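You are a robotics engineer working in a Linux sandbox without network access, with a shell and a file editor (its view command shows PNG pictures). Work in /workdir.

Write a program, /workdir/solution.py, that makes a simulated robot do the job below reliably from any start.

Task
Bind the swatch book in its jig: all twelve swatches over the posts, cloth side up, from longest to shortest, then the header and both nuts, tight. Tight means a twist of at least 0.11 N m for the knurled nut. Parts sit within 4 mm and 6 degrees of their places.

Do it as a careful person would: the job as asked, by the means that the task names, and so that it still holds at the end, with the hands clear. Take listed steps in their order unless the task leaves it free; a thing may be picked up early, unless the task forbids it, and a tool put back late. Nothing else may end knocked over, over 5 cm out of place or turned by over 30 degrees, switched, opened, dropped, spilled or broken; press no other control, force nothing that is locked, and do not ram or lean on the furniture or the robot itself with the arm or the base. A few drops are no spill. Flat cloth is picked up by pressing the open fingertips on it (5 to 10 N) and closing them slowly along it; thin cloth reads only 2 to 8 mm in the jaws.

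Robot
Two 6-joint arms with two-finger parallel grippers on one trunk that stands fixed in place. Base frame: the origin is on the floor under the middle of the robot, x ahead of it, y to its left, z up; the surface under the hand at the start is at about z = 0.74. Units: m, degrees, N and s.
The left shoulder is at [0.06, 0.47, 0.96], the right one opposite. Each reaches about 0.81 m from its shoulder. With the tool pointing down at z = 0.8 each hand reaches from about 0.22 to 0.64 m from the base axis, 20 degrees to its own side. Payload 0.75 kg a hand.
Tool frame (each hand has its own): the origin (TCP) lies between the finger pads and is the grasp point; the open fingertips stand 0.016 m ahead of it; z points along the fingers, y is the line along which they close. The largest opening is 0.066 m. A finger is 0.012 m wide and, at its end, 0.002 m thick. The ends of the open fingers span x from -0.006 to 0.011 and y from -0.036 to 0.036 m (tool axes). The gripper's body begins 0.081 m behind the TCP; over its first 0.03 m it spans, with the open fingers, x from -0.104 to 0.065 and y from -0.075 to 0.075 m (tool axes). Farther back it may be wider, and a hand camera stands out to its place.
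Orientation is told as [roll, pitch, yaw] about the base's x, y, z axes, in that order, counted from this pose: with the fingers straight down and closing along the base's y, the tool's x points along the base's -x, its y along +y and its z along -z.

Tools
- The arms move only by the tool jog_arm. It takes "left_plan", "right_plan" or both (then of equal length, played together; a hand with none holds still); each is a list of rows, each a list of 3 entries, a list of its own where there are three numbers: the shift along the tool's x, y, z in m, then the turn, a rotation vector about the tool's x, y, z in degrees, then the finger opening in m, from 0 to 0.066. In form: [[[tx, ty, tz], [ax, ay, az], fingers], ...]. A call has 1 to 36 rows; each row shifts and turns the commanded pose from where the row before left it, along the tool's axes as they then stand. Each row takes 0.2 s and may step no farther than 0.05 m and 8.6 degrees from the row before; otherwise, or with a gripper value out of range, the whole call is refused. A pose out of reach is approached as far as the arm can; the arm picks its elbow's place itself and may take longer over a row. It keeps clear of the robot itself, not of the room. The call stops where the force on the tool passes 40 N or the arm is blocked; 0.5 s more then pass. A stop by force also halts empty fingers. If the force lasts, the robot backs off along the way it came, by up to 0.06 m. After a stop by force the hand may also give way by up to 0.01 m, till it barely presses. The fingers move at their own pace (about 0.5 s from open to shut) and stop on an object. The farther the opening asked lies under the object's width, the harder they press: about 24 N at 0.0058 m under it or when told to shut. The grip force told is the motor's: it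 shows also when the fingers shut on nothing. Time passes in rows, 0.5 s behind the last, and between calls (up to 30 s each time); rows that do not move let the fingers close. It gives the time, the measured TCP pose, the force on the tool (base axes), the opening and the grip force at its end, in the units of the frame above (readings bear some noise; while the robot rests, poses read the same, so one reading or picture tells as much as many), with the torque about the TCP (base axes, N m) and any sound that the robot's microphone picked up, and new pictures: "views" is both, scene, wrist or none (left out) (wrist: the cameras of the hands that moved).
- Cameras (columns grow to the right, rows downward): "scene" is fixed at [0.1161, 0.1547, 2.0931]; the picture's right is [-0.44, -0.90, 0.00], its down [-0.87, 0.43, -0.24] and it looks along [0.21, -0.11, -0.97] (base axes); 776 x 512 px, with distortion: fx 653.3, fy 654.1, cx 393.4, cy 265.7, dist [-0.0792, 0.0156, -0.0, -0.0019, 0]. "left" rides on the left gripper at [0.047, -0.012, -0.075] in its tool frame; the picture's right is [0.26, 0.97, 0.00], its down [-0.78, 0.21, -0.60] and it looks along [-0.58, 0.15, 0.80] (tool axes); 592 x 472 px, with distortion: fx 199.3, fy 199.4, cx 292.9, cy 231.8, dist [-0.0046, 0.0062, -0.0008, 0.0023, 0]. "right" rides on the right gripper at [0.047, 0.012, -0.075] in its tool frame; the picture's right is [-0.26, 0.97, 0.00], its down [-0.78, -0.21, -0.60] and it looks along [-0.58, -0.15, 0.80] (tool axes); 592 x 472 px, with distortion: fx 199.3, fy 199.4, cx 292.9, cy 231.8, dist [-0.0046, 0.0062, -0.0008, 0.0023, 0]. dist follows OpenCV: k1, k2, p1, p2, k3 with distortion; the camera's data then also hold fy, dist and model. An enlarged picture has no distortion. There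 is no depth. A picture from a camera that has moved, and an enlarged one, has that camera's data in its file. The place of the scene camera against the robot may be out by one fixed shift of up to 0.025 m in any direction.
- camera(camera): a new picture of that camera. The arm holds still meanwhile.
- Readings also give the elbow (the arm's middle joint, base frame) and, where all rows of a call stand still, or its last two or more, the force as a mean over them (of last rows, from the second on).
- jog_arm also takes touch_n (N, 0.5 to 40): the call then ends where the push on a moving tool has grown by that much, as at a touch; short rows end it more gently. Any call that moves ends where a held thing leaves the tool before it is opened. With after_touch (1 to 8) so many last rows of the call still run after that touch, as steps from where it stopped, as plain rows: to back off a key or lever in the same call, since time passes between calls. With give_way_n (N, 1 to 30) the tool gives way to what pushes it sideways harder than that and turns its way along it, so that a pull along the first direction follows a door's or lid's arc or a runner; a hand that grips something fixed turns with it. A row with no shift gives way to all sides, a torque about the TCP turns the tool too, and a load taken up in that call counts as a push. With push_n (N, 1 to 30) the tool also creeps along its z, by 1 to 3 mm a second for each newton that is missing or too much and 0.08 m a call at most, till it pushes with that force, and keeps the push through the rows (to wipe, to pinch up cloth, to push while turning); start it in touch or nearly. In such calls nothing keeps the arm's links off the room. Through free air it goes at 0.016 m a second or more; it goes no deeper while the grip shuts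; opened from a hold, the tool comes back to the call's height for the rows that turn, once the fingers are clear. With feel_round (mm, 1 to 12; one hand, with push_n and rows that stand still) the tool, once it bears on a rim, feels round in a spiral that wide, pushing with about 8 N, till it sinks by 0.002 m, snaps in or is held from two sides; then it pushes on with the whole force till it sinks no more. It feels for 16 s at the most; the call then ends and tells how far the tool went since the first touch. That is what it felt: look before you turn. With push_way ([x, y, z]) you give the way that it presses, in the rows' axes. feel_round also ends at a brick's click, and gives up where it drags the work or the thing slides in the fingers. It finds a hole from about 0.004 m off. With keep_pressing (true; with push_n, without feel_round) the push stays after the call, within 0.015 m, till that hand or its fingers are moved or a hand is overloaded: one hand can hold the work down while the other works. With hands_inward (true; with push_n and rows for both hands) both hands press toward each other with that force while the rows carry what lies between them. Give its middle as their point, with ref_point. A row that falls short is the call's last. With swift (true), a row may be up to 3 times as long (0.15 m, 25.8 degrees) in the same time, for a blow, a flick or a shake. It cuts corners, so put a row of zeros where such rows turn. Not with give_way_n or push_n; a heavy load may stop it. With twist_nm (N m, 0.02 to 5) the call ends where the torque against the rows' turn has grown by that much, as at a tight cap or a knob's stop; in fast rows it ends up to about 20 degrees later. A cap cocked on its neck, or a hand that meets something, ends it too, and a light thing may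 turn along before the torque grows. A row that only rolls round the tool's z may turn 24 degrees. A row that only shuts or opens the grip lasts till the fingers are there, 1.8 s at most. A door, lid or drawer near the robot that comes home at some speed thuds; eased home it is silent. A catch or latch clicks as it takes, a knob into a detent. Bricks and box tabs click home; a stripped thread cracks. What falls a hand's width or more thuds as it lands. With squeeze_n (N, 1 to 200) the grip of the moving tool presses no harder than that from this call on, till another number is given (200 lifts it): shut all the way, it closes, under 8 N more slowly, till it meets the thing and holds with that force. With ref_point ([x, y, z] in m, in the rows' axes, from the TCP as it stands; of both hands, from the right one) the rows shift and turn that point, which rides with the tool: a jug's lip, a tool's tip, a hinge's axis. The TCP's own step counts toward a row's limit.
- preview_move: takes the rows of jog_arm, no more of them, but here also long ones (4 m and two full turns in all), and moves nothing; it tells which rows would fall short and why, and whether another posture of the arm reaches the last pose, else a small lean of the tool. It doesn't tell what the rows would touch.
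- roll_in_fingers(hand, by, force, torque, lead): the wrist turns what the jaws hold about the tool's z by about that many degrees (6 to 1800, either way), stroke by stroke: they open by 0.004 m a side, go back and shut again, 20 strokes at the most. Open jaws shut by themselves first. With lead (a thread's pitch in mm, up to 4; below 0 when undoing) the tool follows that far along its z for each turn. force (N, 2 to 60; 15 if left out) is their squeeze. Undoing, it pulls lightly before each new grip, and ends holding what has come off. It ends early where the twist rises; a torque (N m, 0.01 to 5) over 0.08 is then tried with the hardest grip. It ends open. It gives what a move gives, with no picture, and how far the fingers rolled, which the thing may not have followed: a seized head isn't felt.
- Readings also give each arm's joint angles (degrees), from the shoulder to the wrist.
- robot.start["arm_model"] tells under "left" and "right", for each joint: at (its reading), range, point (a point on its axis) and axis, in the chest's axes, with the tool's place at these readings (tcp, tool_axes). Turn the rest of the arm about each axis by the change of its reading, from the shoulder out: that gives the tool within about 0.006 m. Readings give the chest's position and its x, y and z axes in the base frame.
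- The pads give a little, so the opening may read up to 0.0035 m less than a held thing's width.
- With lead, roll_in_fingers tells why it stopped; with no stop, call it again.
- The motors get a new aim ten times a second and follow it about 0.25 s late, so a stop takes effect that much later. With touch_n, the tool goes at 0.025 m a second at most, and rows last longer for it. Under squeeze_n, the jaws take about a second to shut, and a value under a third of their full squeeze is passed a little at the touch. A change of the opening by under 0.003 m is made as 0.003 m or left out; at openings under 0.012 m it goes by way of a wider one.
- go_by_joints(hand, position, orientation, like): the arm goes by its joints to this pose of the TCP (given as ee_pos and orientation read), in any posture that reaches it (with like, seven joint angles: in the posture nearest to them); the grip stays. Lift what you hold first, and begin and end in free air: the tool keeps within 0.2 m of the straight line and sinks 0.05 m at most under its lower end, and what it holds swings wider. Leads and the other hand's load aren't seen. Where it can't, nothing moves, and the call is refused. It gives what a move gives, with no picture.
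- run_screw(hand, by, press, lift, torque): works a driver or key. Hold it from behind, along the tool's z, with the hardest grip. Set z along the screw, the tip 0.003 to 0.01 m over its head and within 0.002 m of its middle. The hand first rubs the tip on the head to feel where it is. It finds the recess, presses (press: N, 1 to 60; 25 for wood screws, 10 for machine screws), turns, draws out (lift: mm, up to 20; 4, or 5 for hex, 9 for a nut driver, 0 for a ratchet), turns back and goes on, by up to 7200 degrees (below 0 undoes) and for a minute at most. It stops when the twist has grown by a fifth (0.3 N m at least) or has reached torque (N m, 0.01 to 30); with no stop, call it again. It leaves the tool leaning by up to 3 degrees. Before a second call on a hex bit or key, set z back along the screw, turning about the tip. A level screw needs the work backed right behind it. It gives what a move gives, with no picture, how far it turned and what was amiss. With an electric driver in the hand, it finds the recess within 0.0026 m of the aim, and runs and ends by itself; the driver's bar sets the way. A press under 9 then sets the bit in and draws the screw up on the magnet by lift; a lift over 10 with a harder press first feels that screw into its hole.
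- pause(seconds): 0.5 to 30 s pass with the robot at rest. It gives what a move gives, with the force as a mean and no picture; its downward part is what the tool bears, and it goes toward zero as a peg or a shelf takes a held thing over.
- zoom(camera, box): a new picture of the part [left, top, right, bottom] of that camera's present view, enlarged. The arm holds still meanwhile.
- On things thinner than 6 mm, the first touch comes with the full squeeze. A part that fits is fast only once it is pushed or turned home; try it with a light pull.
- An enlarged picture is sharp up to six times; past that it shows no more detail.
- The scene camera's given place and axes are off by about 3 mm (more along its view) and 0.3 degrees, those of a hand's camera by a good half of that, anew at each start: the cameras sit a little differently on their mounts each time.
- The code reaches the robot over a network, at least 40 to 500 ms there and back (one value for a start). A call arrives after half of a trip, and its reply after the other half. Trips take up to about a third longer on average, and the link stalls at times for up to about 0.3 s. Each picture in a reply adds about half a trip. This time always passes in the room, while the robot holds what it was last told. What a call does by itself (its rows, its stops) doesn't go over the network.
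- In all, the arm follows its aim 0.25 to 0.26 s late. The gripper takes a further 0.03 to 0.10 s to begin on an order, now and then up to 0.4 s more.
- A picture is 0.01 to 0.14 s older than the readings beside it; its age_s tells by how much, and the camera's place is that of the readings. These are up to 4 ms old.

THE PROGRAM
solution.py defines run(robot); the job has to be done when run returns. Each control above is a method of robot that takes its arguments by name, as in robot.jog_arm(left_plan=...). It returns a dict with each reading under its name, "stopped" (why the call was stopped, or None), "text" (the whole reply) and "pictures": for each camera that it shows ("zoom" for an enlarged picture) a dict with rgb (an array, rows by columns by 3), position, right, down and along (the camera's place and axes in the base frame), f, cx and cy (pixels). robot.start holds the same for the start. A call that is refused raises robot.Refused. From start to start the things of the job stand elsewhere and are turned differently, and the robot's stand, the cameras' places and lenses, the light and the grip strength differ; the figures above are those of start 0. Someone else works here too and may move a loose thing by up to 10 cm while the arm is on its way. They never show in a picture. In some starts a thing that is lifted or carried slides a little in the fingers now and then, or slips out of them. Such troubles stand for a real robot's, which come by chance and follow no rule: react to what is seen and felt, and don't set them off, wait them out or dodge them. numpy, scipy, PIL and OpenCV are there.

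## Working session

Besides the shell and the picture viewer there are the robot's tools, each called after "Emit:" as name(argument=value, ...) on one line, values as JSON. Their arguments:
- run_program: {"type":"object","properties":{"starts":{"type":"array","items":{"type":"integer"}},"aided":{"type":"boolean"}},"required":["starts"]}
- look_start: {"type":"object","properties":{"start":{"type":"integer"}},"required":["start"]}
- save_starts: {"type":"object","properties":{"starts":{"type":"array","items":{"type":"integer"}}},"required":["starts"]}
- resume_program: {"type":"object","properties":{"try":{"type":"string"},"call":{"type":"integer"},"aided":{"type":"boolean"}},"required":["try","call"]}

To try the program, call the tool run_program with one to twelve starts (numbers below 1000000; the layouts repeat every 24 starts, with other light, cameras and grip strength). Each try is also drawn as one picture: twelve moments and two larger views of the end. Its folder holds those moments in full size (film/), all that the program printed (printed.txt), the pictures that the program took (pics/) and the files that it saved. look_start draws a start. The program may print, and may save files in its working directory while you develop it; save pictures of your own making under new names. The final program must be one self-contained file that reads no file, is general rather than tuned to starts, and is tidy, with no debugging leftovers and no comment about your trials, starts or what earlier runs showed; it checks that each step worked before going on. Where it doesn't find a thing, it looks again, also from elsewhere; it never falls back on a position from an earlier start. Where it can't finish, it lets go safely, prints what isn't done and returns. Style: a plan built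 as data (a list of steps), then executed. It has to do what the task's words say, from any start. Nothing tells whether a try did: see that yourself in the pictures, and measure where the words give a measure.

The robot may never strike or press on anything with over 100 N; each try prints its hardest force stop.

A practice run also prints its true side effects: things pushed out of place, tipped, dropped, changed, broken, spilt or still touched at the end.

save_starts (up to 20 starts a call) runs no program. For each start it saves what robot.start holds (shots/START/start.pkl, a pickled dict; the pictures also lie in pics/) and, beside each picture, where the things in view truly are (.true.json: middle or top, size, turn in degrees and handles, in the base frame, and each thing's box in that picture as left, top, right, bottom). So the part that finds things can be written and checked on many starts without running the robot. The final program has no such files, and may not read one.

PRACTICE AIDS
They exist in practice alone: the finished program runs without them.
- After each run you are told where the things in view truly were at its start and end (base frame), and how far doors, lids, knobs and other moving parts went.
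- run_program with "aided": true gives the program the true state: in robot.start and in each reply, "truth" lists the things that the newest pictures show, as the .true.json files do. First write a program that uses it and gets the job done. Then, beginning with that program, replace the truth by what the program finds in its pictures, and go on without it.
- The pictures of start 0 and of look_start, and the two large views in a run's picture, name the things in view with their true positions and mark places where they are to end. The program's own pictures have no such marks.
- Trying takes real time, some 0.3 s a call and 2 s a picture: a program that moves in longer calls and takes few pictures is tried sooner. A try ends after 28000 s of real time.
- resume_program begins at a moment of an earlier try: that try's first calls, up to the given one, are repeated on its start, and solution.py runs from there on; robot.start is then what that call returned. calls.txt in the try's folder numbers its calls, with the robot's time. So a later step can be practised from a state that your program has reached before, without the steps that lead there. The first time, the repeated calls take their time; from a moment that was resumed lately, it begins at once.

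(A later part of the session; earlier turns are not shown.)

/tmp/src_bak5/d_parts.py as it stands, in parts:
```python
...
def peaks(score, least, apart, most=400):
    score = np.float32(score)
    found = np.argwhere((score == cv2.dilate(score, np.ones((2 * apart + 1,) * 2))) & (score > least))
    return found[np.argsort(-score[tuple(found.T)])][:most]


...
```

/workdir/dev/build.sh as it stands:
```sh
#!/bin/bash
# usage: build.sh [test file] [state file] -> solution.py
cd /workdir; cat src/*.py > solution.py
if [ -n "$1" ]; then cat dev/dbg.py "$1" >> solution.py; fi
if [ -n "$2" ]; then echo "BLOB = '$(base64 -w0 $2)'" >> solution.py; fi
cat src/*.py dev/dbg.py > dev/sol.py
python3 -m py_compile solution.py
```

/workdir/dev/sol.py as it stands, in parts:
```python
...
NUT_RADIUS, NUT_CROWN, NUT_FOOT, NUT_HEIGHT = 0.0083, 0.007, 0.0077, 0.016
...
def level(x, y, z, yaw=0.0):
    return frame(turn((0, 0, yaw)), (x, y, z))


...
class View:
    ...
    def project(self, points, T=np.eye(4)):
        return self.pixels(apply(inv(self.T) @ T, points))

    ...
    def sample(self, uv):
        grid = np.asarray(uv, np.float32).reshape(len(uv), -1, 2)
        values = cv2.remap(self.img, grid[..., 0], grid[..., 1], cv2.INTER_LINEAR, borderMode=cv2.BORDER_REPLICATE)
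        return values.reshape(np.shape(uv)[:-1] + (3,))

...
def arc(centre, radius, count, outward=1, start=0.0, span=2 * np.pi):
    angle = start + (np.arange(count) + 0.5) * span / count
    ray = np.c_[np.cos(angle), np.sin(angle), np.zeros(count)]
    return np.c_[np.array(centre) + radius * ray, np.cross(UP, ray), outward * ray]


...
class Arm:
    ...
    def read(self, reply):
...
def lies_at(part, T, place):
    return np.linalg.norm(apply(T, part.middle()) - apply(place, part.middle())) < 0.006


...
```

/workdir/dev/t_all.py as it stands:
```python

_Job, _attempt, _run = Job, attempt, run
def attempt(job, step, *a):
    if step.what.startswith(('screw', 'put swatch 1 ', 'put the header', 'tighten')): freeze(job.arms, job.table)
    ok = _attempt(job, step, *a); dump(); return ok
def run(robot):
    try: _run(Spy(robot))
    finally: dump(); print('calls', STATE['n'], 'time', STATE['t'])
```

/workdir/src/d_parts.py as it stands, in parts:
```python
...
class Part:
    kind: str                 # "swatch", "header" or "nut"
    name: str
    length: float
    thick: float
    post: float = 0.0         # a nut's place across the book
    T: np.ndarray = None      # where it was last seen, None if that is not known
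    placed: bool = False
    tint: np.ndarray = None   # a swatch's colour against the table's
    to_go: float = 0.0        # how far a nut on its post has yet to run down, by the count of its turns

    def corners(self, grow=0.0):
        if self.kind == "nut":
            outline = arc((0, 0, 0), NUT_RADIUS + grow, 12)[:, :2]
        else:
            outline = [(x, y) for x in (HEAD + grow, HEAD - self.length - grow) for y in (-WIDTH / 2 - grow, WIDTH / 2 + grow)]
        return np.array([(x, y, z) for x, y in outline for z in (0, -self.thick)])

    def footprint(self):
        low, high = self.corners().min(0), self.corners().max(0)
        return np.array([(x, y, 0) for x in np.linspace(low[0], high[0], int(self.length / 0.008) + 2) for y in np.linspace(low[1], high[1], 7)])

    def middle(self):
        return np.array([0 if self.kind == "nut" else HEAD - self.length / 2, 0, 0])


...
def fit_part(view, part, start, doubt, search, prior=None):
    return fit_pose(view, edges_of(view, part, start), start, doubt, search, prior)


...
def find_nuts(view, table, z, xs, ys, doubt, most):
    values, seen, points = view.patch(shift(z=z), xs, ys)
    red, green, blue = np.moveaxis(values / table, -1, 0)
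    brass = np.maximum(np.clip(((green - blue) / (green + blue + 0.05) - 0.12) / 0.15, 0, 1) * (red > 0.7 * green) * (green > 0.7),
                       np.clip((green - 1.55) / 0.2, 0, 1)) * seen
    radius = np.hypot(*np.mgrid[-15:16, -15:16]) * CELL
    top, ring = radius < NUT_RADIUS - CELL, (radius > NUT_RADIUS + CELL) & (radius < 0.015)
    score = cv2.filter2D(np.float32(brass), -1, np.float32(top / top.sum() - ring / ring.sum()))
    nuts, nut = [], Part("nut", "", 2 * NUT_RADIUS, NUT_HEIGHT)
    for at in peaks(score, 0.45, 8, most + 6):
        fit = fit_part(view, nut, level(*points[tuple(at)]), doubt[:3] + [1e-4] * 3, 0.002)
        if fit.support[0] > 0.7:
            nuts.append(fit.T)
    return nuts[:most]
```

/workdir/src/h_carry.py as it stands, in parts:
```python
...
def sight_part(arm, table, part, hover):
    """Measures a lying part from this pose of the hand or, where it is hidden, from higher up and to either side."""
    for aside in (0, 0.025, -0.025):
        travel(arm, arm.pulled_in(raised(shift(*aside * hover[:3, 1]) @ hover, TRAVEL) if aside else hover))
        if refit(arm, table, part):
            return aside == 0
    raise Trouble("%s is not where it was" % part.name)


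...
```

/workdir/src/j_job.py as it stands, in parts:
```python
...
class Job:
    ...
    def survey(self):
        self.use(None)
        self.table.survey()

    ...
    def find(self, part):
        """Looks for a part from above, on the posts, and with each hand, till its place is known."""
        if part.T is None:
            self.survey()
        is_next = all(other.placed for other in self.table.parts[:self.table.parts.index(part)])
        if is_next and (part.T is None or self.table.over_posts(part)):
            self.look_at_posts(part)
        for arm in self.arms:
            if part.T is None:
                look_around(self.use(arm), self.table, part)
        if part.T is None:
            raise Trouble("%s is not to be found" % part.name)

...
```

```bash
cd /workdir; python3 - <<'EOF'
p='src/d_parts.py'; s=open(p).read()
old=s[s.index("    nuts, nut = [], Part(\"nut\""):]
new='''    nuts, nut = [], Part("nut", "", 2 * NUT_RADIUS, NUT_HEIGHT)
    for at in peaks(score, 0.35, 8, 30):
        fit = fit_part(view, nut, level(*points[tuple(at)]), doubt[:3] + [1e-4] * 3, 0.002)
        inner, outer = (view.sample(view.project(arc((0, 0, 0), r, 24)[:, :3], fit.T)) for r in (0.005, 0.0105))
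        contrast = np.percentile(np.linalg.norm(inner - outer, axis=1), 15) / np.linalg.norm(table)
        nuts.append((score[tuple(at)] + fit.support[0] + 2 * min(contrast, 0.3), fit.T))
    return [T for quality, T in sorted(nuts, key=lambda found: -found[0])[:most] if quality > 1.75]


'''
s=s.replace(old,new)
s=s.replace('''    to_go: float = 0.0  ''','''    missed_at: np.ndarray = None          # where a hand's camera has looked for it in vain
    to_go: float = 0.0  ''')
open(p,'w').write(s)
p='src/h_carry.py'; s=open(p).read()
s=s.replace('''            return aside == 0
    raise Trouble''','''            return aside == 0
    part.missed_at = part.T
    raise Trouble''')
open(p,'w').write(s)
p='src/j_job.py'; s=open(p).read()
s=s.replace('''            self.survey()
        is_next =''','''            self.survey()
        if part.T is not None and part.missed_at is not None and lies_at(part, part.T, part.missed_at):
            part.T = part.missed_at = None
        is_next =''')
open(p,'w').write(s)
EOF
sleep 200; cat /tmp/tables.out; echo; cat /tmp/synth.out
```

```text
0 [] True 8.7s; 1 [] True 9.2s; 2 [] True 10.0s; 3 [] True 9.7s; 4 [] True 6.9s; 5 [] True 9.2s; 6 [] True 10.2s; 7 [] True 11.7s; 8 [] True 9.4s; 9 [] True 8.2s; 10 [] True 6.8s; 11 [] True 8.3s; 12 [] True 9.0s; 13 [] True 7.5s; 14 [] True 8.1s; 15 [] True 10.1s; 16 [] True 10.0s; 17 [] True 7.8s; 18 [] True 9.0s; 19 [] True 8.6s; 20 [] True 7.9s; 21 [] True 9.1s; 22 [] True 7.9s; 23 [] True 7.9s; 
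0 EARLY14:l54[az-17 o65 z-6]>0.67,0.24>l36(5) 20s
1 2> 4> 6> 9> 12> 33s
2 14> 21s
3 0> 2> 4> 6> 8> 9> 28s
4 2> 4> 6> 9> 14> 32s
5  21s
6 EARLY13:l39[az-17 o65 z-7]>0.65,0.24>l24(7) 2> 4> 6> 8> 9> 14:r42[az-9 o40 z-5]>0.30,0.00>l24(15) 33s
7  14s
8 10> 12> 26s
9 EARLY14:l51[az-32 o29 z-6]>0.36,-0.14>l39(7) 0> 2> 4> 6> 8> 9> 28s
10 EARLY13:l48[az23 o24 z-4]>0.68,0.30>l33(16) 12:l0>0.36,0.45>l30(2) 0> 0:l15(2) 2> 4> 6> 8> 9> 14> 32s
11 4> 6> 8> 9> 14> 26s
12 2> 4> 6> 8> 9> 13> 14> 32s
13  14s
14 10> 12> 13> 23s
```

```bash
cd /workdir; dev/build.sh dev/t_all.py; sleep 100; tail -9 /tmp/synth.out
```

```text
15 EARLY14:l27[az14 o29 z-8]>0.66,0.30>l24(3) 4> 6> 8> 9> 32s
16  14s
17 EARLY14:l48[az-12 o65 z-6]>0.69,0.32>l33(7) EARLY12:l25[y6]>0.70,0.40>l25(5) 0> 2> 4> 6> 8> 9> 34s
18 14> 25s
19 2> 4> 6> 8> 9> 12> 13> 38s
20  17s
21 EARLY13:l18[az36 o29 z-8]>0.63,0.26>l24(5) 2> 4> 6> 8> 9> 29s
22 2> 4> 6> 8> 9> 13> 14> 26s
23 EARLY14:l57[az29 o29 z-6]>0.68,0.44>l33(15) 2> 4> 6> 8> 9> 22s
```

```bash
cd /workdir; dev/build.sh dev/t_all.py; wc -l solution.py
```

```text
2241 solution.py
```

Emit:
run_program(starts=[83,84,85,86,87,88,90,91], aided=true)

```text
start 83: the program ran to its end; ended at 1323 s after 899 calls; force stops 0; side effects: none; picture: runs/031_start83/film.png
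truly, at the start (base frame, m): black swatch middle [0.383, -0.01, 0.756], turned -106.0 degrees; brown swatch middle [0.352, 0.437, 0.756], turned -82.0 degrees; red swatch middle [0.36, -0.095, 0.756], turned -106.0 degrees; orange swatch middle [0.365, 0.35, 0.756], turned -82.0 degrees; yellow swatch middle [0.336, -0.18, 0.756], turned -106.0 degrees; green swatch middle [0.377, 0.263, 0.756], turned -82.0 degrees; teal swatch middle [0.528, -0.142, 0.756], turned -106.0 degrees; blue swatch middle [0.538, 0.375, 0.756], turned -82.0 degrees; purple swatch middle [0.552, -0.057, 0.756], turned -106.0 degrees; pink swatch middle [0.505, -0.227, 0.756], turned -106.0 degrees; beige swatch middle [0.525, 0.462, 0.756], turned -82.0 degrees; white swatch middle [0.55, 0.288, 0.756], turned -82.0 degrees; book header middle [0.291, 0.154, 0.745], turned -87.0 degrees; knurled nut middle [0.654, 0.24, 0.748], turned 106.0 degrees; knurled nut middle [0.642, -0.075, 0.748], turned 82.0 degrees; ribbed board middle [0.444, -0.118, 0.747], turned -106.0 degrees
truly, at the end (base frame, m): black swatch middle [0.454, 0.122, 0.757], turned -91.0 degrees; brown swatch middle [0.46, 0.121, 0.762], turned -91.0 degrees; red swatch middle [0.465, 0.121, 0.767], turned -91.0 degrees; orange swatch middle [0.469, 0.121, 0.772], turned -91.0 degrees; yellow swatch middle [0.474, 0.121, 0.777], turned -91.0 degrees; green swatch middle [0.479, 0.121, 0.782], turned -91.0 degrees; teal swatch middle [0.484, 0.12, 0.787], turned -91.0 degrees; blue swatch middle [0.489, 0.12, 0.792], turned -91.0 degrees; purple swatch middle [0.495, 0.12, 0.797], turned -91.0 degrees; pink swatch middle [0.499, 0.12, 0.802], turned -91.0 degrees; beige swatch middle [0.504, 0.12, 0.807], turned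 -91.0 degrees; white swatch middle [0.509, 0.12, 0.812], turned -91.0 degrees; book header middle [0.519, 0.12, 0.819], turned -91.0 degrees; knurled nut middle [0.529, 0.14, 0.832], turned 111.0 degrees; knurled nut middle [0.528, 0.1, 0.832], turned 169.0 degrees
The book is bound.
calls 899 time 1321.1

start 84: the program ran to its end; ended at 1804 s after 963 calls; force stops 0; side effects: none; picture: runs/031_start84/film.png
truly, at the start (base frame, m): black swatch middle [0.362, -0.074, 0.756], turned -100.0 degrees; brown swatch middle [0.362, 0.393, 0.756], turned -89.0 degrees; red swatch middle [0.346, -0.161, 0.756], turned -100.0 degrees; orange swatch middle [0.363, 0.305, 0.756], turned -89.0 degrees; yellow swatch middle [0.331, -0.248, 0.756], turned -100.0 degrees; green swatch middle [0.364, 0.217, 0.756], turned -89.0 degrees; teal swatch middle [0.519, -0.192, 0.756], turned -100.0 degrees; blue swatch middle [0.538, 0.306, 0.756], turned -89.0 degrees; purple swatch middle [0.534, -0.106, 0.756], turned -100.0 degrees; pink swatch middle [0.503, -0.279, 0.756], turned -100.0 degrees; beige swatch middle [0.537, 0.394, 0.756], turned -89.0 degrees; white swatch middle [0.539, 0.218, 0.756], turned -89.0 degrees; book header middle [0.287, 0.128, 0.745], turned 84.0 degrees; knurled nut middle [0.612, 0.0, 0.748], turned -176.0 degrees; knurled nut middle [0.687, -0.106, 0.748], turned -111.0 degrees; ribbed board middle [0.432, -0.177, 0.747], turned -100.0 degrees
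truly, at the end (base frame, m): black swatch middle [0.454, 0.071, 0.757], turned -91.0 degrees; brown swatch middle [0.46, 0.071, 0.762], turned -91.0 degrees; red swatch middle [0.465, 0.071, 0.767], turned -91.0 degrees; orange swatch middle [0.47, 0.071, 0.772], turned -91.0 degrees; yellow swatch middle [0.475, 0.071, 0.777], turned -91.0 degrees; green swatch middle [0.48, 0.07, 0.782], turned -91.0 degrees; teal swatch middle [0.485, 0.069, 0.787], turned -91.0 degrees; blue swatch middle [0.49, 0.071, 0.792], turned -91.0 degrees; purple swatch middle [0.495, 0.071, 0.797], turned -92.0 degrees; pink swatch middle [0.5, 0.07, 0.802], turned -92.0 degrees; beige swatch middle [0.505, 0.071, 0.807], turned -92.0 degrees; white swatch middle [0.51, 0.071, 0.812], turned -92.0 degrees; book header middle [0.52, 0.071, 0.819], turned -93.0 degrees; knurled nut middle [0.529, 0.089, 0.832], turned -63.0 degrees; knurled nut middle [0.528, 0.049, 0.832], turned -13.0 degrees
The book is bound.
calls 963 time 1798.9

start 85: the program ran to its end; ended at 1431 s after 825 calls; force stops 0; side effects: none; picture: runs/031_start85/film.png
truly, at the start (base frame, m): black swatch middle [0.355, -0.102, 0.756], turned -86.0 degrees; brown swatch middle [0.416, 0.353, 0.756], turned -95.0 degrees; red swatch middle [0.36, -0.19, 0.756], turned -86.0 degrees; orange swatch middle [0.409, 0.265, 0.756], turned -95.0 degrees; yellow swatch middle [0.366, -0.278, 0.756], turned -86.0 degrees; green swatch middle [0.402, 0.178, 0.756], turned -95.0 degrees; teal swatch middle [0.535, -0.179, 0.756], turned -86.0 degrees; blue swatch middle [0.584, 0.251, 0.756], turned -95.0 degrees; purple swatch middle [0.529, -0.091, 0.756], turned -86.0 degrees;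 pink swatch middle [0.541, -0.267, 0.756], turned -86.0 degrees; beige swatch middle [0.591, 0.339, 0.756], turned -95.0 degrees; white swatch middle [0.577, 0.164, 0.756], turned -95.0 degrees; book header middle [0.279, 0.114, 0.745], turned 113.0 degrees; knurled nut middle [0.677, -0.223, 0.748], turned -42.0 degrees; knurled nut middle [0.639, -0.169, 0.748], turned 136.0 degrees; swatch book back middle [0.452, 0.02, 0.791], turned -90.0 degrees
truly, at the end (base frame, m): black swatch middle [0.455, 0.019, 0.757], turned -90.0 degrees; brown swatch middle [0.46, 0.019, 0.762], turned -90.0 degrees; red swatch middle [0.464, 0.021, 0.767], turned -91.0 degrees; orange swatch middle [0.469, 0.022, 0.772], turned -92.0 degrees; yellow swatch middle [0.475, 0.019, 0.777], turned -90.0 degrees; green swatch middle [0.479, 0.021, 0.782], turned -92.0 degrees; teal swatch middle [0.484, 0.02, 0.787], turned -92.0 degrees; blue swatch middle [0.489, 0.021, 0.792], turned -92.0 degrees; purple swatch middle [0.495, 0.02, 0.797], turned -91.0 degrees; pink swatch middle [0.499, 0.02, 0.802], turned -92.0 degrees; beige swatch middle [0.504, 0.021, 0.807], turned -92.0 degrees; white swatch middle [0.51, 0.02, 0.812], turned -91.0 degrees; book header middle [0.519, 0.02, 0.819], turned -91.0 degrees; knurled nut middle [0.528, -0.001, 0.832], turned -1.0 degrees; knurled nut middle [0.529, 0.039, 0.832], turned 158.0 degrees
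The book is bound.
calls 825 time 1426.2

start 86: the program ran to its end; ended at 1696 s after 1036 calls; force stops 0; side effects: none; picture: runs/031_start86/film.png
truly, at the start (base frame, m): black swatch middle [0.376, -0.158, 0.756], turned -88.0 degrees; brown swatch middle [0.422, 0.271, 0.756], turned -98.0 degrees; red swatch middle [0.38, -0.246, 0.756], turned -88.0 degrees; orange swatch middle [0.409, 0.184, 0.756], turned -98.0 degrees; yellow swatch middle [0.383, -0.334, 0.756], turned -88.0 degrees; green swatch middle [0.396, 0.097, 0.756], turned -98.0 degrees; teal swatch middle [0.554, -0.239, 0.756], turned -88.0 degrees; blue swatch middle [0.582, 0.159, 0.756], turned -98.0 degrees; purple swatch middle [0.551, -0.151, 0.756], turned -88.0 degrees; pink swatch middle [0.558, -0.326, 0.756], turned -88.0 degrees; beige swatch middle [0.595, 0.246, 0.756], turned -98.0 degrees; white swatch middle [0.569, 0.072, 0.756], turned -98.0 degrees; book header middle [0.277, 0.047, 0.745], turned -137.0 degrees; knurled nut middle [0.663, -0.07, 0.748], turned 39.0 degrees; knurled nut middle [0.647, -0.265, 0.748], turned 122.0 degrees; ribbed board middle [0.467, -0.242, 0.747], turned -88.0 degrees
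truly, at the end (base frame, m): black swatch middle [0.438, -0.047, 0.758], turned -93.0 degrees; brown swatch middle [0.459, -0.029, 0.763], turned -91.0 degrees; red swatch middle [0.463, -0.028, 0.768], turned -92.0 degrees; orange swatch middle [0.469, -0.03, 0.772], turned -91.0 degrees; yellow swatch middle [0.473, -0.031, 0.777], turned -90.0 degrees; green swatch middle [0.478, -0.03, 0.782], turned -91.0 degrees; teal swatch middle [0.484, -0.03, 0.787], turned -91.0 degrees; blue swatch middle [0.488, -0.031, 0.792], turned -90.0 degrees; purple swatch middle [0.493, -0.03, 0.797], turned -91.0 degrees; pink swatch middle [0.498, -0.03, 0.802], turned -91.0 degrees; beige swatch middle [0.503, -0.03, 0.807], turned -91.0 degrees; white swatch middle [0.508, -0.03, 0.812], turned -91.0 degrees; book header middle [0.518, -0.03, 0.819], turned -91.0 degrees; knurled nut middle [0.528, -0.011, 0.832], turned 53.0 degrees; knurled nut middle [0.527, -0.051, 0.832], turned -168.0 degrees
Trouble with the step 'put swatch 2 over the posts': stopped in row 17 (left hand): the held thing left the tool; the commanded pose is now the measured one
Trouble with the step 'put swatch 2 over the posts': the posts are not to be seen
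Trouble with the step 'put the header over the posts': the header is not where it was
The book is bound.
calls 1036 time 1692.0

start 87: the program ran to its end; ended at 1427 s after 967 calls; force stops 0; side effects: none; picture: runs/031_start87/film.png
truly, at the start (base frame, m): black swatch middle [0.413, -0.019, 0.756], turned -109.0 degrees; brown swatch middle [0.403, 0.432, 0.756], turned -85.0 degrees; red swatch middle [0.385, -0.103, 0.756], turned -109.0 degrees; orange swatch middle [0.41, 0.344, 0.756], turned -85.0 degrees; yellow swatch middle [0.356, -0.186, 0.756], turned -109.0 degrees; green swatch middle [0.418, 0.257, 0.756], turned -85.0 degrees; teal swatch middle [0.55, -0.159, 0.756], turned -109.0 degrees; blue swatch middle [0.585, 0.36, 0.756], turned -85.0 degrees; purple swatch middle [0.578, -0.075, 0.756], turned -109.0 degrees; pink swatch middle [0.522, -0.242, 0.756], turned -109.0 degrees; beige swatch middle [0.577, 0.447, 0.756], turned -85.0 degrees; white swatch middle [0.592, 0.272, 0.756], turned -85.0 degrees; book header middle [0.303, 0.19, 0.745], turned 144.0 degrees; knurled nut middle [0.598, 0.058, 0.748], turned -85.0 degrees; knurled nut middle [0.559, 0.189, 0.748], turned 29.0 degrees; ribbed board middle [0.467, -0.131, 0.747], turned -109.0 degrees
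truly, at the end (base frame, m): black swatch middle [0.454, 0.12, 0.757], turned -91.0 degrees; brown swatch middle [0.459, 0.121, 0.762], turned -91.0 degrees; red swatch middle [0.464, 0.121, 0.767], turned -91.0 degrees; orange swatch middle [0.47, 0.121, 0.772], turned -91.0 degrees; yellow swatch middle [0.475, 0.12, 0.777], turned -91.0 degrees; green swatch middle [0.479, 0.121, 0.782], turned -91.0 degrees; teal swatch middle [0.484, 0.121, 0.787], turned -91.0 degrees; blue swatch middle [0.489, 0.12, 0.792], turned -91.0 degrees; purple swatch middle [0.494, 0.12, 0.797], turned -91.0 degrees; pink swatch middle [0.5, 0.12, 0.802], turned -91.0 degrees; beige swatch middle [0.505, 0.12, 0.807], turned -91.0 degrees; white swatch middle [0.509, 0.12, 0.812], turned -92.0 degrees; book header middle [0.519, 0.12, 0.819], turned -92.0 degrees; knurled nut middle [0.528, 0.099, 0.832], turned -66.0 degrees; knurled nut middle [0.529, 0.139, 0.832], turned 76.0 degrees
The book is bound.
calls 967 time 1425.3

start 88: the program ran to its end; ended at 1399 s after 920 calls; force stops 0; side effects: none; picture: runs/031_start88/film.png
truly, at the start (base frame, m): black swatch middle [0.35, -0.126, 0.756], turned -88.0 degrees; brown swatch middle [0.397, 0.346, 0.756], turned -110.0 degrees; red swatch middle [0.352, -0.214, 0.756], turned -88.0 degrees; orange swatch middle [0.366, 0.263, 0.756], turned -110.0 degrees; yellow swatch middle [0.355, -0.302, 0.756], turned -88.0 degrees; green swatch middle [0.336, 0.181, 0.756], turned -110.0 degrees; teal swatch middle [0.527, -0.208, 0.756], turned -88.0 degrees; blue swatch middle [0.53, 0.203, 0.756], turned -110.0 degrees; purple swatch middle [0.525, -0.12, 0.756], turned -88.0 degrees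; pink swatch middle [0.53, -0.296, 0.756], turned -88.0 degrees; beige swatch middle [0.561, 0.285, 0.756], turned -110.0 degrees; white swatch middle [0.5, 0.12, 0.756], turned -110.0 degrees; book header middle [0.298, 0.006, 0.745], turned -165.0 degrees; knurled nut middle [0.638, -0.202, 0.748], turned -126.0 degrees; knurled nut middle [0.628, 0.198, 0.748], turned -98.0 degrees; ribbed board middle [0.44, -0.211, 0.747], turned -88.0 degrees
truly, at the end (base frame, m): black swatch middle [0.454, 0.018, 0.757], turned -89.0 degrees; brown swatch middle [0.46, 0.021, 0.762], turned -91.0 degrees; red swatch middle [0.464, 0.021, 0.767], turned -91.0 degrees; orange swatch middle [0.469, 0.021, 0.772], turned -91.0 degrees; yellow swatch middle [0.474, 0.022, 0.777], turned -92.0 degrees; green swatch middle [0.48, 0.02, 0.782], turned -90.0 degrees; teal swatch middle [0.484, 0.019, 0.787], turned -90.0 degrees; blue swatch middle [0.489, 0.021, 0.792], turned -92.0 degrees; purple swatch middle [0.494, 0.021, 0.797], turned -91.0 degrees; pink swatch middle [0.499, 0.021, 0.802], turned -91.0 degrees; beige swatch middle [0.504, 0.02, 0.807], turned -91.0 degrees; white swatch middle [0.509, 0.02, 0.812], turned -91.0 degrees; book header middle [0.519, 0.02, 0.819], turned -92.0 degrees; knurled nut middle [0.528, -0.001, 0.832], turned -76.0 degrees; knurled nut middle [0.529, 0.039, 0.832], turned -103.0 degrees
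The book is bound.
calls 920 time 1396.7

start 90: the program ran to its end; ended at 1376 s after 846 calls; force stops 0; side effects: none; picture: runs/031_start90/film.png
truly, at the start (base frame, m): black swatch middle [0.344, -0.184, 0.756], turned -83.0 degrees; brown swatch middle [0.372, 0.308, 0.756], turned -100.0 degrees; red swatch middle [0.356, -0.271, 0.756], turned -83.0 degrees; orange swatch middle [0.356, 0.221, 0.756], turned -100.0 degrees; yellow swatch middle [0.367, -0.359, 0.756], turned -83.0 degrees; green swatch middle [0.34, 0.135, 0.756], turned -100.0 degrees; teal swatch middle [0.529, -0.249, 0.756], turned -83.0 degrees; blue swatch middle [0.528, 0.19, 0.756], turned -100.0 degrees; purple swatch middle [0.518, -0.161, 0.756], turned -83.0 degrees; pink swatch middle [0.541, -0.336, 0.756], turned -83.0 degrees; beige swatch middle [0.544, 0.277, 0.756], turned -100.0 degrees; white swatch middle [0.512, 0.104, 0.756], turned -100.0 degrees; book header middle [0.241, -0.021, 0.745], turned 85.0 degrees; knurled nut middle [0.566, 0.027, 0.748], turned -99.0 degrees; knurled nut middle [0.532, -0.023, 0.748], turned 32.0 degrees; swatch book back middle [0.402, -0.03, 0.791], turned -90.0 degrees
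truly, at the end (base frame, m): black swatch middle [0.404, -0.031, 0.757], turned -90.0 degrees; brown swatch middle [0.409, -0.031, 0.762], turned -90.0 degrees; red swatch middle [0.413, -0.032, 0.767], turned -89.0 degrees; orange swatch middle [0.419, -0.03, 0.772], turned -91.0 degrees; yellow swatch middle [0.423, -0.03, 0.777], turned -90.0 degrees; green swatch middle [0.429, -0.031, 0.782], turned -91.0 degrees; teal swatch middle [0.434, -0.031, 0.787], turned -91.0 degrees; blue swatch middle [0.438, -0.031, 0.792], turned -91.0 degrees; purple swatch middle [0.443, -0.03, 0.797], turned -91.0 degrees; pink swatch middle [0.448, -0.031, 0.802], turned -91.0 degrees; beige swatch middle [0.453, -0.03, 0.807], turned -91.0 degrees; white swatch middle [0.459, -0.031, 0.812], turned -91.0 degrees; book header middle [0.468, -0.031, 0.819], turned -91.0 degrees; knurled nut middle [0.477, -0.011, 0.832], turned -80.0 degrees; knurled nut middle [0.477, -0.051, 0.832], turned 61.0 degrees
Trouble with the step 'clear the ground round the jig': the right nut is not where it was
The book is bound.
calls 846 time 1373.1

start 91: the program ran to its end; ended at 1507 s after 969 calls; force stops 0; side effects: none; picture: runs/031_start91/film.png
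truly, at the start (base frame, m): black swatch middle [0.341, -0.068, 0.756], turned -89.0 degrees; brown swatch middle [0.358, 0.37, 0.756], turned -98.0 degrees; red swatch middle [0.342, -0.156, 0.756], turned -89.0 degrees; orange swatch middle [0.345, 0.283, 0.756], turned -98.0 degrees; yellow swatch middle [0.343, -0.244, 0.756], turned -89.0 degrees; green swatch middle [0.333, 0.196, 0.756], turned -98.0 degrees; teal swatch middle [0.517, -0.154, 0.756], turned -89.0 degrees; blue swatch middle [0.519, 0.258, 0.756], turned -98.0 degrees; purple swatch middle [0.516, -0.066, 0.756], turned -89.0 degrees; pink swatch middle [0.518, -0.242, 0.756], turned -89.0 degrees; beige swatch middle [0.531, 0.345, 0.756], turned -98.0 degrees; white swatch middle [0.506, 0.171, 0.756], turned -98.0 degrees; book header middle [0.248, 0.03, 0.745], turned -178.0 degrees; knurled nut middle [0.598, -0.046, 0.748], turned 125.0 degrees; knurled nut middle [0.549, 0.058, 0.748], turned 16.0 degrees; ribbed board middle [0.429, -0.155, 0.747], turned -89.0 degrees
truly, at the end (base frame, m): black swatch middle [0.405, 0.072, 0.757], turned -91.0 degrees; brown swatch middle [0.409, 0.071, 0.762], turned -91.0 degrees; red swatch middle [0.414, 0.07, 0.767], turned -91.0 degrees; orange swatch middle [0.419, 0.071, 0.772], turned -91.0 degrees; yellow swatch middle [0.424, 0.07, 0.777], turned -91.0 degrees; green swatch middle [0.429, 0.071, 0.782], turned -91.0 degrees; teal swatch middle [0.434, 0.07, 0.787], turned -91.0 degrees; blue swatch middle [0.439, 0.071, 0.792], turned -92.0 degrees; purple swatch middle [0.444, 0.071, 0.797], turned -92.0 degrees; pink swatch middle [0.449, 0.07, 0.802], turned -92.0 degrees; beige swatch middle [0.454, 0.071, 0.807], turned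 -92.0 degrees; white swatch middle [0.46, 0.071, 0.812], turned -92.0 degrees; book header middle [0.469, 0.07, 0.819], turned -91.0 degrees; knurled nut middle [0.478, 0.049, 0.832], turned 148.0 degrees; knurled nut middle [0.479, 0.089, 0.832], turned 84.0 degrees
The book is bound.
calls 969 time 1504.3
```

```bash
cd /workdir; awk '/STEP put swatch 1 /{p=1} /STEP put swatch 3 /{p=0} p' runs/031_start86/notes.txt | grep -v "settle\|post score" | cut -c1-190
```

```text
54 t93 ==== STEP put swatch 1 over the posts 0
54 t93 == LEG swatch 1 right cost 0.6 lean 15 [ 444.4 -165.5  759. ] yaw 2.3 tilt [0. 0.] 
56 t109     fit swatch 1 1.00 [0.2 0.5 0.3] [-0.  -0.3  0. ] [1.   1.   0.38 0.   1.  ] [1. 1. 1. 0. 1.]
56 t109   refit swatch 1 [0.2 0.5 0.3] [-0.  -0.3  0. ]
58 t111     fit swatch 1 1.00 [-0.2 -0.3  0. ] [-0.  -0.3 -0. ] [1.  1.  0.4 0.  1. ] [1.   1.   0.96 0.   1.  ]
58 t111   refit swatch 1 [-0.2 -0.3  0. ] [-0.  -0.3 -0. ]
59 t112   down 5.0 [-0.7  0.2 -0.1]
60 t114   grip 56.7 32.4 [ 0.4 -0.3 -0.6]
62 t116     fit swatch 1 1.00 [0.2 0.3 0.6] [ 0.2 -0.3  0.2] [1.   1.   0.37 0.   1.  ] [1. 1. 1. 0. 1.]
62 t116   inspect [0.2 0.3 0.6] [ 0.2 -0.3  0.2] at [ 445.3 -164.5  791.2] yaw 2.4 tilt [-0.3 -0.1] depth 9.5
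65 t120     fit swatch 1 0.99 [-0.1 -0.   0.1] [0.1 0.2 0.2] [1.   1.   0.32 0.   1.  ] [1.   1.   0.95 0.   1.  ]
65 t120   inspect [-0.1 -0.   0.1] [0.1 0.2 0.2] at [491.5 -41.  822.2] yaw 0.3 tilt [0.4 0.2] depth 9.8
65 t120   posts [0.1 0.5 0.7]
67 t124     fit swatch 1 1.00 [ 0.1  0.  -0.1] [-0.  -0.1 -0.1] [1.   1.   0.37 0.   1.  ] [1.   1.   0.95 0.   1.  ]
67 t124   inspect [ 0.1  0.  -0.1] [-0.  -0.1 -0.1] at [520.6 -40.4 843.7] yaw 0.0 tilt [0.3 0.1] depth 9.7
70 t127    lowered [0.5 1.  1.9]
71 t127     fit swatch 1 0.99 [ 0.  -0.   0.1] [-0.  -0.1 -0. ] [1.   1.   0.37 0.   1.  ] [0.96 1.   1.   0.   1.  ]
71 t127   inspect [ 0.  -0.   0.1] [-0.  -0.1 -0. ] at [522.7 -39.2 832.5] yaw -0.0 tilt [-0.   0.1] depth 9.7
71 t127   DEPTH swatch 1 right 0 8.0 6.2 [0.2 0.8]
72 t129    lowered [1.4 1.7 4.9]
73 t129     fit swatch 1 0.95 [0.1 0.  1.7] [-0.  -1.5 -0.1] [1.   1.   0.37 0.   1.  ] [0.88 0.94 1.   0.   1.  ]
73 t129   inspect [0.1 0.  1.7] [-0.  -1.5 -0.1] at [523.5 -38.5 828.4] yaw -0.2 tilt [-1.8 -0.3] depth 9.4
73 t129   DEPTH swatch 1 right 0 17.0 10.2 [1.1 1.5]
74 t136    lowered [-0.1 -0.4 -2.9]
75 t136     fit swatch 1 0.83 [0.3 0.1 1.9] [ 0.  -2.3  0. ] [1.   1.   0.37 0.   1.  ] [0.75 0.69 1.   0.   1.  ]
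75 t136     fit swatch 1 0.87 [0.1 0.1 7.8] [ 0.1 -1.5  0.1] [1.   1.   0.37 0.   1.  ] [0.83 0.74 1.   0.   1.  ]
75 t136   inspect [-0.   0.1  1.8] [ 0.1 -1.5  0.1] at [522.1 -40.5 822.1] yaw 0.1 tilt [-2.5  0.1] depth 9.3
75 t136   DEPTH swatch 1 right 1.3 17.0 16.6 [-0.3 -0.5]
76 t137    lowered [-0.7  1.   0.1]
77 t137     fit swatch 1 0.88 [-0.3  0.   0.1] [-0.   0.1  0. ] [1.   1.   0.37 0.   1.  ] [0.71 0.89 1.   0.   1.  ]
77 t137   inspect [-0.3  0.   0.1] [-0.   0.1  0. ] at [521.2 -39.3 808.3] yaw 0.1 tilt [-0.9 -0.9] depth 9.5
77 t137   DEPTH swatch 1 right 0 30.3 30.1 [-1.2  0.7]
78 t139    lowered [0.3 1.6 3. ]
79 t139     fit swatch 1 0.89 [ 0.1 -0.  -0.1] [-0.  0. -0.] [1.   1.   0.37 0.   1.  ] [0.71 0.91 1.   0.   1.  ]
79 t139   inspect [ 0.1 -0.  -0.1] [-0.  0. -0.] at [522.3 -38.5 797.7] yaw -0.1 tilt [-0.7 -1.2] depth 9.5
79 t139   DEPTH swatch 1 right 0 43.7 40.6 [-0.2  1.4]
80 t141    lowered [-0.2 -0.4  0.6]
81 t141     fit swatch 1 0.88 [ 0. -0.  0.] [-0.   0.  -0.1] [1.   1.   0.37 0.   1.  ] [0.71 0.89 1.   0.   1.  ]
81 t141   inspect [ 0. -0.  0.] [-0.   0.  -0.1] at [521.7 -40.9 781.9] yaw 0.0 tilt [-0.2 -0.8] depth 9.5
81 t141   DEPTH swatch 1 right 0 57.0 56.5 [-0.7 -0.9]
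82 t143    lowered [0.8 0.2 1.7]
83 t143     fit swatch 1 0.88 [-0.1 -0.   0.1] [0.1 0.3 0.2] [1.   1.   0.37 0.   1.  ] [0.71 0.89 1.   0.   1.  ]
83 t143   inspect [-0.1 -0.   0.1] [0.1 0.3 0.2] at [522.9 -40.6 768.9] yaw 0.3 tilt [-0.4 -1. ] depth 10.0
83 t143   DEPTH swatch 1 right 0 70.3 69.5 [ 0.4 -0.6]
86 t146   stack swatch 1 [ 0.4 -0.5 -0.6] [-0.  -0.1  0.2] [1.   1.   0.38 0.   1.  ] [0.75 0.91 0.83 0.   1.  ]
86 t146 ==== STEP put swatch 2 over the posts 0
86 t146 == LEG swatch 2 left cost 3.0 lean 35 [484.3 250.4 759. ] yaw -8.2 tilt [ 0.  -0.1] 
89 t158     fit swatch 2 0.97 [-1.  -0.2  0.4] [-0.1 -0.2 -0.3] [1.   1.   0.43 0.   1.  ] [1.   1.   0.73 0.   1.  ]
89 t158   refit swatch 2 [-1.  -0.2  0.4] [-0.1 -0.2 -0.3]
91 t160     fit swatch 2 0.98 [ 0.1 -0.2  0.1] [ 0.  -0.3  0. ] [1.   1.   0.47 0.   1.  ] [1.   1.   0.82 0.   1.  ]
91 t160   refit swatch 2 [ 0.1 -0.2  0.1] [ 0.  -0.3  0. ]
92 t162   down 5.0 [1.9 0.3 0.9]
93 t163   grip 56.7 32.5 [ 2.6 -0.6  0.4]
95 t165     fit swatch 2 1.00 [0.5 0.2 0.8] [-0.3 -0.5 -0. ] [1.   1.   0.35 0.   1.  ] [1. 1. 1. 0. 1.]
95 t165   inspect [0.5 0.2 0.8] [-0.3 -0.5 -0. ] at [484.1 249.4 789.7] yaw -8.9 tilt [-0.5  0.1] depth 7.0
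96 t170 !!!! Stopped('stopped in row 17 (left hand): the held thing left the tool; the commanded pose is now the measured one')
108 t180   moved swatch 2 [465.1 -38.6 765.1] yaw 0.2 tilt [-0.1  0.1]
108 t180 ==== STEP put swatch 2 over the posts 1
108 t180 == LEG swatch 2 right cost 0.6 lean 15 [465.1 -38.6 765.1] yaw 0.2 tilt [-0.1  0.1] 
110 t193     fit swatch 2 0.98 [0.5 0.1 0.1] [ 0.2 -0.1  0.6] [1.   1.   0.42 0.   1.  ] [1.   1.   0.84 0.   1.  ]
110 t193   refit swatch 2 [0.5 0.1 0.1] [ 0.2 -0.1  0.6]
112 t195     fit swatch 2 0.97 [-0.4 -0.   0.1] [ 0.2 -0.   0.2] [1.   1.   0.42 0.   1.  ] [1.   1.   0.76 0.   1.  ]
112 t195   refit swatch 2 [-0.4 -0.   0.1] [ 0.2 -0.   0.2]
113 t196   down 0.0 [ 0.9 -0.9 -0.4]
114 t198   grip 57.1 32.6 [ 1.2 -1.1 -0.6]
116 t199     fit swatch 2 0.98 [ 0.5 -0.2  0.4] [ 0.4 -0.2  0. ] [1.   1.   0.33 0.   1.  ] [1.  1.  0.8 0.  1. ]
116 t199   inspect [ 0.5 -0.2  0.4] [ 0.4 -0.2  0. ] at [465.3 -42.  791.8] yaw 0.7 tilt [-0.1  0.2] depth 4.5
119 t203     fit swatch 2 0.51 [ 3.2  0.9 10.2] [ 0.7 -4.2  1.5] [1.   1.   0.37 0.   1.  ] [0.17 0.23 0.91 0.   1.  ]
119 t203     fit swatch 2 0.21 [2.6 2.2 8.5] [1.5 9.2 3.8] [1.   1.   0.42 0.   1.  ] [0.29 0.11 0.72 0.   0.  ]
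119 t203     fit swatch 2 0.98 [-0.  -0.   4.7] [-0.1 -3.5 -0.1] [1.   1.   0.33 0.   1.  ] [1.   1.   0.85 0.   1.  ]
119 t203   inspect [-2.   0.  14.1] [ -0.1 -11.5  -0.1] at [490.4 -40.9 834.7] yaw -0.1 tilt [-11.3   0.3] depth 5.1
119 t203   posts None
121 t205     fit swatch 2 1.00 [-0.3  0.   4. ] [-0.  -3.4 -0.1] [1.   1.   0.32 0.   1.  ] [1. 1. 1. 0. 1.]
121 t205   inspect [-0.3  0.   4. ] [-0.  -3.4 -0.1] at [489.  -38.5 830.5] yaw 0.2 tilt [-3.8 -0.2] depth 5.0
121 t205   posts None
123 t207     fit swatch 2 1.00 [-0.2 -0.   3.9] [ 0.1 -3.2 -0. ] [1.   1.   0.32 0.   1.  ] [1. 1. 1. 0. 1.]
123 t207   inspect [-0.2 -0.   3.9] [ 0.1 -3.2 -0. ] at [485.5 -33.8 828.7] yaw -0.5 tilt [-3.6 -0.2] depth 5.1
123 t207   posts None
125 t209     fit swatch 2 1.00 [-0.   0.   0.8] [ 0.  -0.7  0. ] [1.   1.   0.32 0.   1.  ] [1. 1. 1. 0. 1.]
125 t209   inspect [-0.   0.   0.8] [ 0.  -0.7  0. ] at [478.4 -43.1 826.1] yaw 1.0 tilt [-0.7 -0.2] depth 5.0
125 t209   posts None
125 t209 !!!! Trouble('the posts are not to be seen')
127 t212     fit swatch 2 0.19 [-1.3  0.6  0.9] [-0.4  3.9  0. ] [1.   1.   0.32 0.   1.  ] [0.   0.54 0.26 0.   0.  ]
127 t212     fit swatch 2 0.27 [1.1 4.4 3.4] [ 1.8 -4.3  2.7] [1.   1.   0.37 0.   1.  ] [0.   0.77 0.41 0.   0.  ]
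127 t212     fit swatch 2 1.00 [-1.5  0.3 16.3] [ -0.3 -14.3   0.2] [0.67 0.26 0.33 0.   1.  ] [1. 1. 1. 0. 1.]
127 t212   inspect [-5.1  0.3 25.4] [ -0.3 -22.3   0.2] at [460.7 -38.1 811.4] yaw 1.3 tilt [-21.8  -0.5] depth 4.0
135 t223     fit swatch 2 0.15 [-4.   1.3  0.3] [ 0.3 -0.  -0.8] [1.   1.   0.27 0.   1.  ] [0.08 0.23 0.31 0.   0.11]
135 t223     fit swatch 2 0.15 [-4.   1.2  0.3] [ 1.3  0.  -0.8] [1.   1.   0.27 0.   1.  ] [0.08 0.23 0.31 0.   0.11]
135 t223     fit swatch 2 0.16 [-2.9 11.6 -1.5] [-0.1  1.7 -0.6] [1.   0.89 0.17 0.   0.95] [0.21 0.13 0.   0.   0.17]
135 t223     fit swatch 2 0.16 [-4.4  2.9  0.1] [ 1.2  1.  -0.4] [1.   1.   0.28 0.   1.  ] [0.08 0.23 0.35 0.   0.11]
135 t223     fit swatch 2 0.67 [-11.7 -10.8  -8.4] [-1.7  4.9 -1. ] [1.   1.   0.15 0.   1.  ] [0.33 0.77 0.44 0.   0.95]
135 t223     fit swatch 2 0.33 [3.2 4.6 1.2] [-0.6  1.5 -0.2] [1.   1.   0.37 0.   1.  ] [0.   0.23 0.36 0.   0.74]
135 t223   refit swatch 2 False
137 t226     fit swatch 2 0.15 [ -5.5 -11.3   3.8] [-0.6 -0.1  1.1] [1.   1.   0.35 0.   1.  ] [0.25 0.   0.43 0.   0.11]
137 t226     fit swatch 2 0.19 [ -7.1 -11.4   6.7] [-4.4  6.4 -1.1] [1.   1.   0.35 0.   1.  ] [0.25 0.09 0.57 0.   0.11]
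137 t226     fit swatch 2 0.18 [ -3.8 -11.4   1.1] [-2.5 -1.4  0.1] [1.   1.   0.35 0.   1.  ] [0.25 0.09 0.57 0.   0.05]
137 t226     fit swatch 2 0.16 [-3.3  4.5 -1.5] [-6.   1.2 -1.1] [1.   1.   0.35 0.   1.  ] [0.08 0.23 0.38 0.   0.11]
137 t226     fit swatch 2 0.16 [-1.   0.3 -1. ] [ 4.8  2.5 -0.9] [1.   1.   0.33 0.   1.  ] [0.08 0.23 0.5  0.   0.05]
137 t226     fit swatch 2 0.21 [ -1.4 -11.9  -4.1] [ 0.6 -6.3  0.4] [1.   1.   0.38 0.   1.  ] [0.25 0.11 0.39 0.   0.21]
137 t226   refit swatch 2 False
139 t228     fit swatch 2 0.14 [-2.5 -9.4 -3. ] [-0.1 -0.1  1.4] [1.  1.  0.3 0.  1. ] [0.17 0.03 0.   0.   0.26]
139 t228     fit swatch 2 0.12 [-4.3 -9.5 -0.2] [0.9 8.1 0.9] [1.   1.   0.27 0.   1.  ] [0.17 0.   0.   0.   0.21]
139 t228     fit swatch 2 0.18 [ -5.9 -11.7   5.8] [-3.   3.4  0. ] [1.   1.   0.25 0.   1.  ] [0.17 0.09 0.73 0.   0.16]
139 t228     fit swatch 2 0.10 [-3.8 -9.4 -1.9] [0.2 3.6 0.2] [1.  1.  0.3 0.  1. ] [0.17 0.   0.06 0.   0.16]
139 t228     fit swatch 2 0.15 [ -4.  -10.3   1.6] [-3.2  4.3 -0. ] [1.   1.   0.23 0.   1.  ] [0.17 0.09 0.79 0.   0.05]
139 t228     fit swatch 2 0.11 [-4.3 -6.2  1.4] [ 1.  -3.6  0.6] [1.   1.   0.27 0.   1.  ] [0.17 0.03 0.   0.   0.16]
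139 t228   refit swatch 2 False
149 t236   moved swatch 2 [446.2 -52.2 765.1] yaw 0.7 tilt [-0.   0.1]
149 t236 ==== STEP put swatch 2 over the posts 2
149 t236 == LEG swatch 2 right cost 0.6 lean 15 [446.2 -52.2 765.1] yaw 0.7 tilt [-0.   0.1] 
151 t250     fit swatch 2 1.00 [0.2 0.2 0.4] [-0.  -0.1  0.3] [1.   1.   0.42 0.   1.  ] [1. 1. 1. 0. 1.]
151 t250   refit swatch 2 [0.2 0.2 0.4] [-0.  -0.1  0.3]
153 t252     fit swatch 2 0.99 [ 0.1  0.3 -0.4] [-0.1 -0.2 -0. ] [1.   1.   0.43 0.   1.  ] [1.   1.   0.92 0.   1.  ]
153 t252   refit swatch 2 [ 0.1  0.3 -0.4] [-0.1 -0.2 -0. ]
154 t254   down 0.0 [-0.1 -1.3  0.2]
155 t255   grip 56.9 32.2 [ 0.6 -0.3  0.5]
157 t256     fit swatch 2 1.00 [1.1 0.4 1.3] [ 0.9 -0.1  0.4] [1.   1.   0.35 0.   1.  ] [1.   1.   0.95 0.   1.  ]
157 t256   inspect [1.1 0.4 1.3] [ 0.9 -0.1  0.4] at [446.3 -52.5 795. ] yaw 1.2 tilt [ 0.1 -0.8] depth 4.4
160 t260     fit swatch 2 1.00 [ 0.1  0.  -0.1] [-0.1 -0.2 -0.1] [1.   1.   0.35 0.   1.  ] [1. 1. 1. 0. 1.]
160 t260   inspect [ 0.1  0.  -0.1] [-0.1 -0.2 -0.1] at [493.1 -41.5 821.4] yaw -0.1 tilt [-0.  -0.1] depth 4.1
160 t260   posts [1.2 1.6 0.5]
162 t263     fit swatch 2 0.99 [-0.1 -0.   0. ] [0.  0.2 0.1] [1.   1.   0.35 0.   1.  ] [1.  1.  0.9 0.  1. ]
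162 t263   inspect [-0.1 -0.   0. ] [0.  0.2 0.1] at [521.7 -42.3 840.3] yaw -0.1 tilt [0.7 0.6] depth 4.3
164 t266    lowered [-0.1 -0.1  1.3]
165 t266     fit swatch 2 0.94 [-0.1  0.   0.1] [ 0. -0.  0.] [1.   1.   0.35 0.   1.  ] [0.79 1.   1.   0.   1.  ]
165 t266   inspect [-0.1  0.   0.1] [ 0. -0.  0.] at [523.  -39.2 831.8] yaw 0.0 tilt [ 0.1 -0. ] depth 4.4
165 t266   DEPTH swatch 2 right 0 8.0 6.7 [-0.6 -0.2]
166 t268    lowered [0.5 0.8 6.1]
167 t268     fit swatch 2 0.93 [ 0.1 -0.   1.1] [-0.2 -1.1 -0.2] [1.   1.   0.35 0.   1.  ] [0.83 0.94 0.95 0.   1.  ]
167 t268   inspect [ 0.1 -0.   1.1] [-0.2 -1.1 -0.2] at [523.9 -38.2 828.2] yaw -0.5 tilt [-1.2 -0.3] depth 4.1
167 t268   DEPTH swatch 2 right 0 17.0 10.2 [0.4 0.7]
168 t274    lowered [0.8 0.8 1.4]
169 t274     fit swatch 2 0.94 [-0.2 -0.   4.3] [-0.2 -3.4 -0.1] [1.   1.   0.35 0.   1.  ] [0.79 1.   1.   0.   1.  ]
169 t274   inspect [-0.2 -0.   4.3] [-0.2 -3.4 -0.1] at [523.8 -38.7 828.5] yaw 0.2 tilt [-4.6  0.7] depth 4.2
169 t274   DEPTH swatch 2 right 1.3 17.0 9.8 [0.3 0.2]
170 t280    lowered [-1.  -0.7  0.3]
171 t280     fit swatch 2 0.91 [0.  0.  0.7] [-0.1 -0.6 -0. ] [1.   1.   0.35 0.   1.  ] [0.75 0.94 1.   0.   1.  ]
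171 t280   inspect [0.  0.  0.7] [-0.1 -0.6 -0. ] at [522.  -39.8 827.7] yaw -0.6 tilt [-4.8  0.6] depth 4.1
171 t280   DEPTH swatch 2 right 2.0 17.0 10.6 [-1.5 -0.9]
172 t287    lowered [-0.4 -1.6 -2.9]
173 t287     fit swatch 2 0.87 [ 0.7  0.  -0. ] [-0.4 -2.1 -0.2] [1.   1.   0.35 0.   1.  ] [0.71 0.91 0.86 0.   1.  ]
173 t287   inspect [ 0.7  0.  -0. ] [-0.4 -2.1 -0.2] at [522.9 -40.8 824.6] yaw -0.3 tilt [-7.1  1.5] depth 1.5
173 t287   DEPTH swatch 2 right 2.8 17.0 13.4 [-0.6 -1.8]
174 t289    lowered [0.6 0.3 1.1]
175 t289     fit swatch 2 0.86 [-0.8 -0.   0.1] [0.6 2.3 0.4] [1.   1.   0.37 0.   1.  ] [0.71 0.89 0.82 0.   1.  ]
175 t289   inspect [-0.8 -0.   0.1] [0.6 2.3 0.4] at [523.2 -38.8 809.6] yaw 0.5 tilt [-0.1 -2.6] depth 4.4
175 t289   DEPTH swatch 2 right 0 29.7 28.0 [-0.4  0.1]
176 t290    lowered [ 0.8 -0.1  0.6]
177 t290     fit swatch 2 0.89 [ 0.  -0.   0.3] [-0.  -0.3 -0.1] [1.   1.   0.35 0.   1.  ] [0.75 0.89 0.95 0.   1.  ]
177 t290   inspect [ 0.  -0.   0.3] [-0.  -0.3 -0.1] at [524.1 -39.  796.8] yaw -0.2 tilt [-1.2 -1.6] depth 4.2
177 t290   DEPTH swatch 2 right 0 42.5 41.1 [ 0.5 -0.1]
178 t292    lowered [1.3 0.8 3.1]
179 t292     fit swatch 2 0.86 [-0.1 -0.   0.1] [0.1 0.1 0.1] [1.   1.   0.37 0.   1.  ] [0.71 0.89 0.86 0.   1.  ]
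179 t292   inspect [-0.1 -0.   0.1] [0.1 0.1 0.1] at [524.4 -38.7 786.3] yaw 0.1 tilt [-1.  -1.5] depth 4.4
179 t292   DEPTH swatch 2 right 0 55.2 51.8 [0.9 0.2]
180 t294    lowered [0.9 0.2 0.8]
181 t294     fit swatch 2 0.85 [-0.  -0.   0.1] [ 0.1 -0.   0.2] [1.   1.   0.37 0.   1.  ] [0.71 0.89 0.77 0.   1.  ]
181 t294   inspect [-0.  -0.   0.1] [ 0.1 -0.   0.2] at [524.2 -38.8 771.1] yaw 0.2 tilt [-0.8 -1.4] depth 4.5
181 t294   DEPTH swatch 2 right 0 68.0 66.9 [0.7 0.1]
184 t297   stack swatch 2 [ 1.1  0.  -0.5] [-0.1 -0.1 -0.3] [1.  1.  0.4 0.  1. ] [0.71 0.89 1.   0.   1.  ]
```

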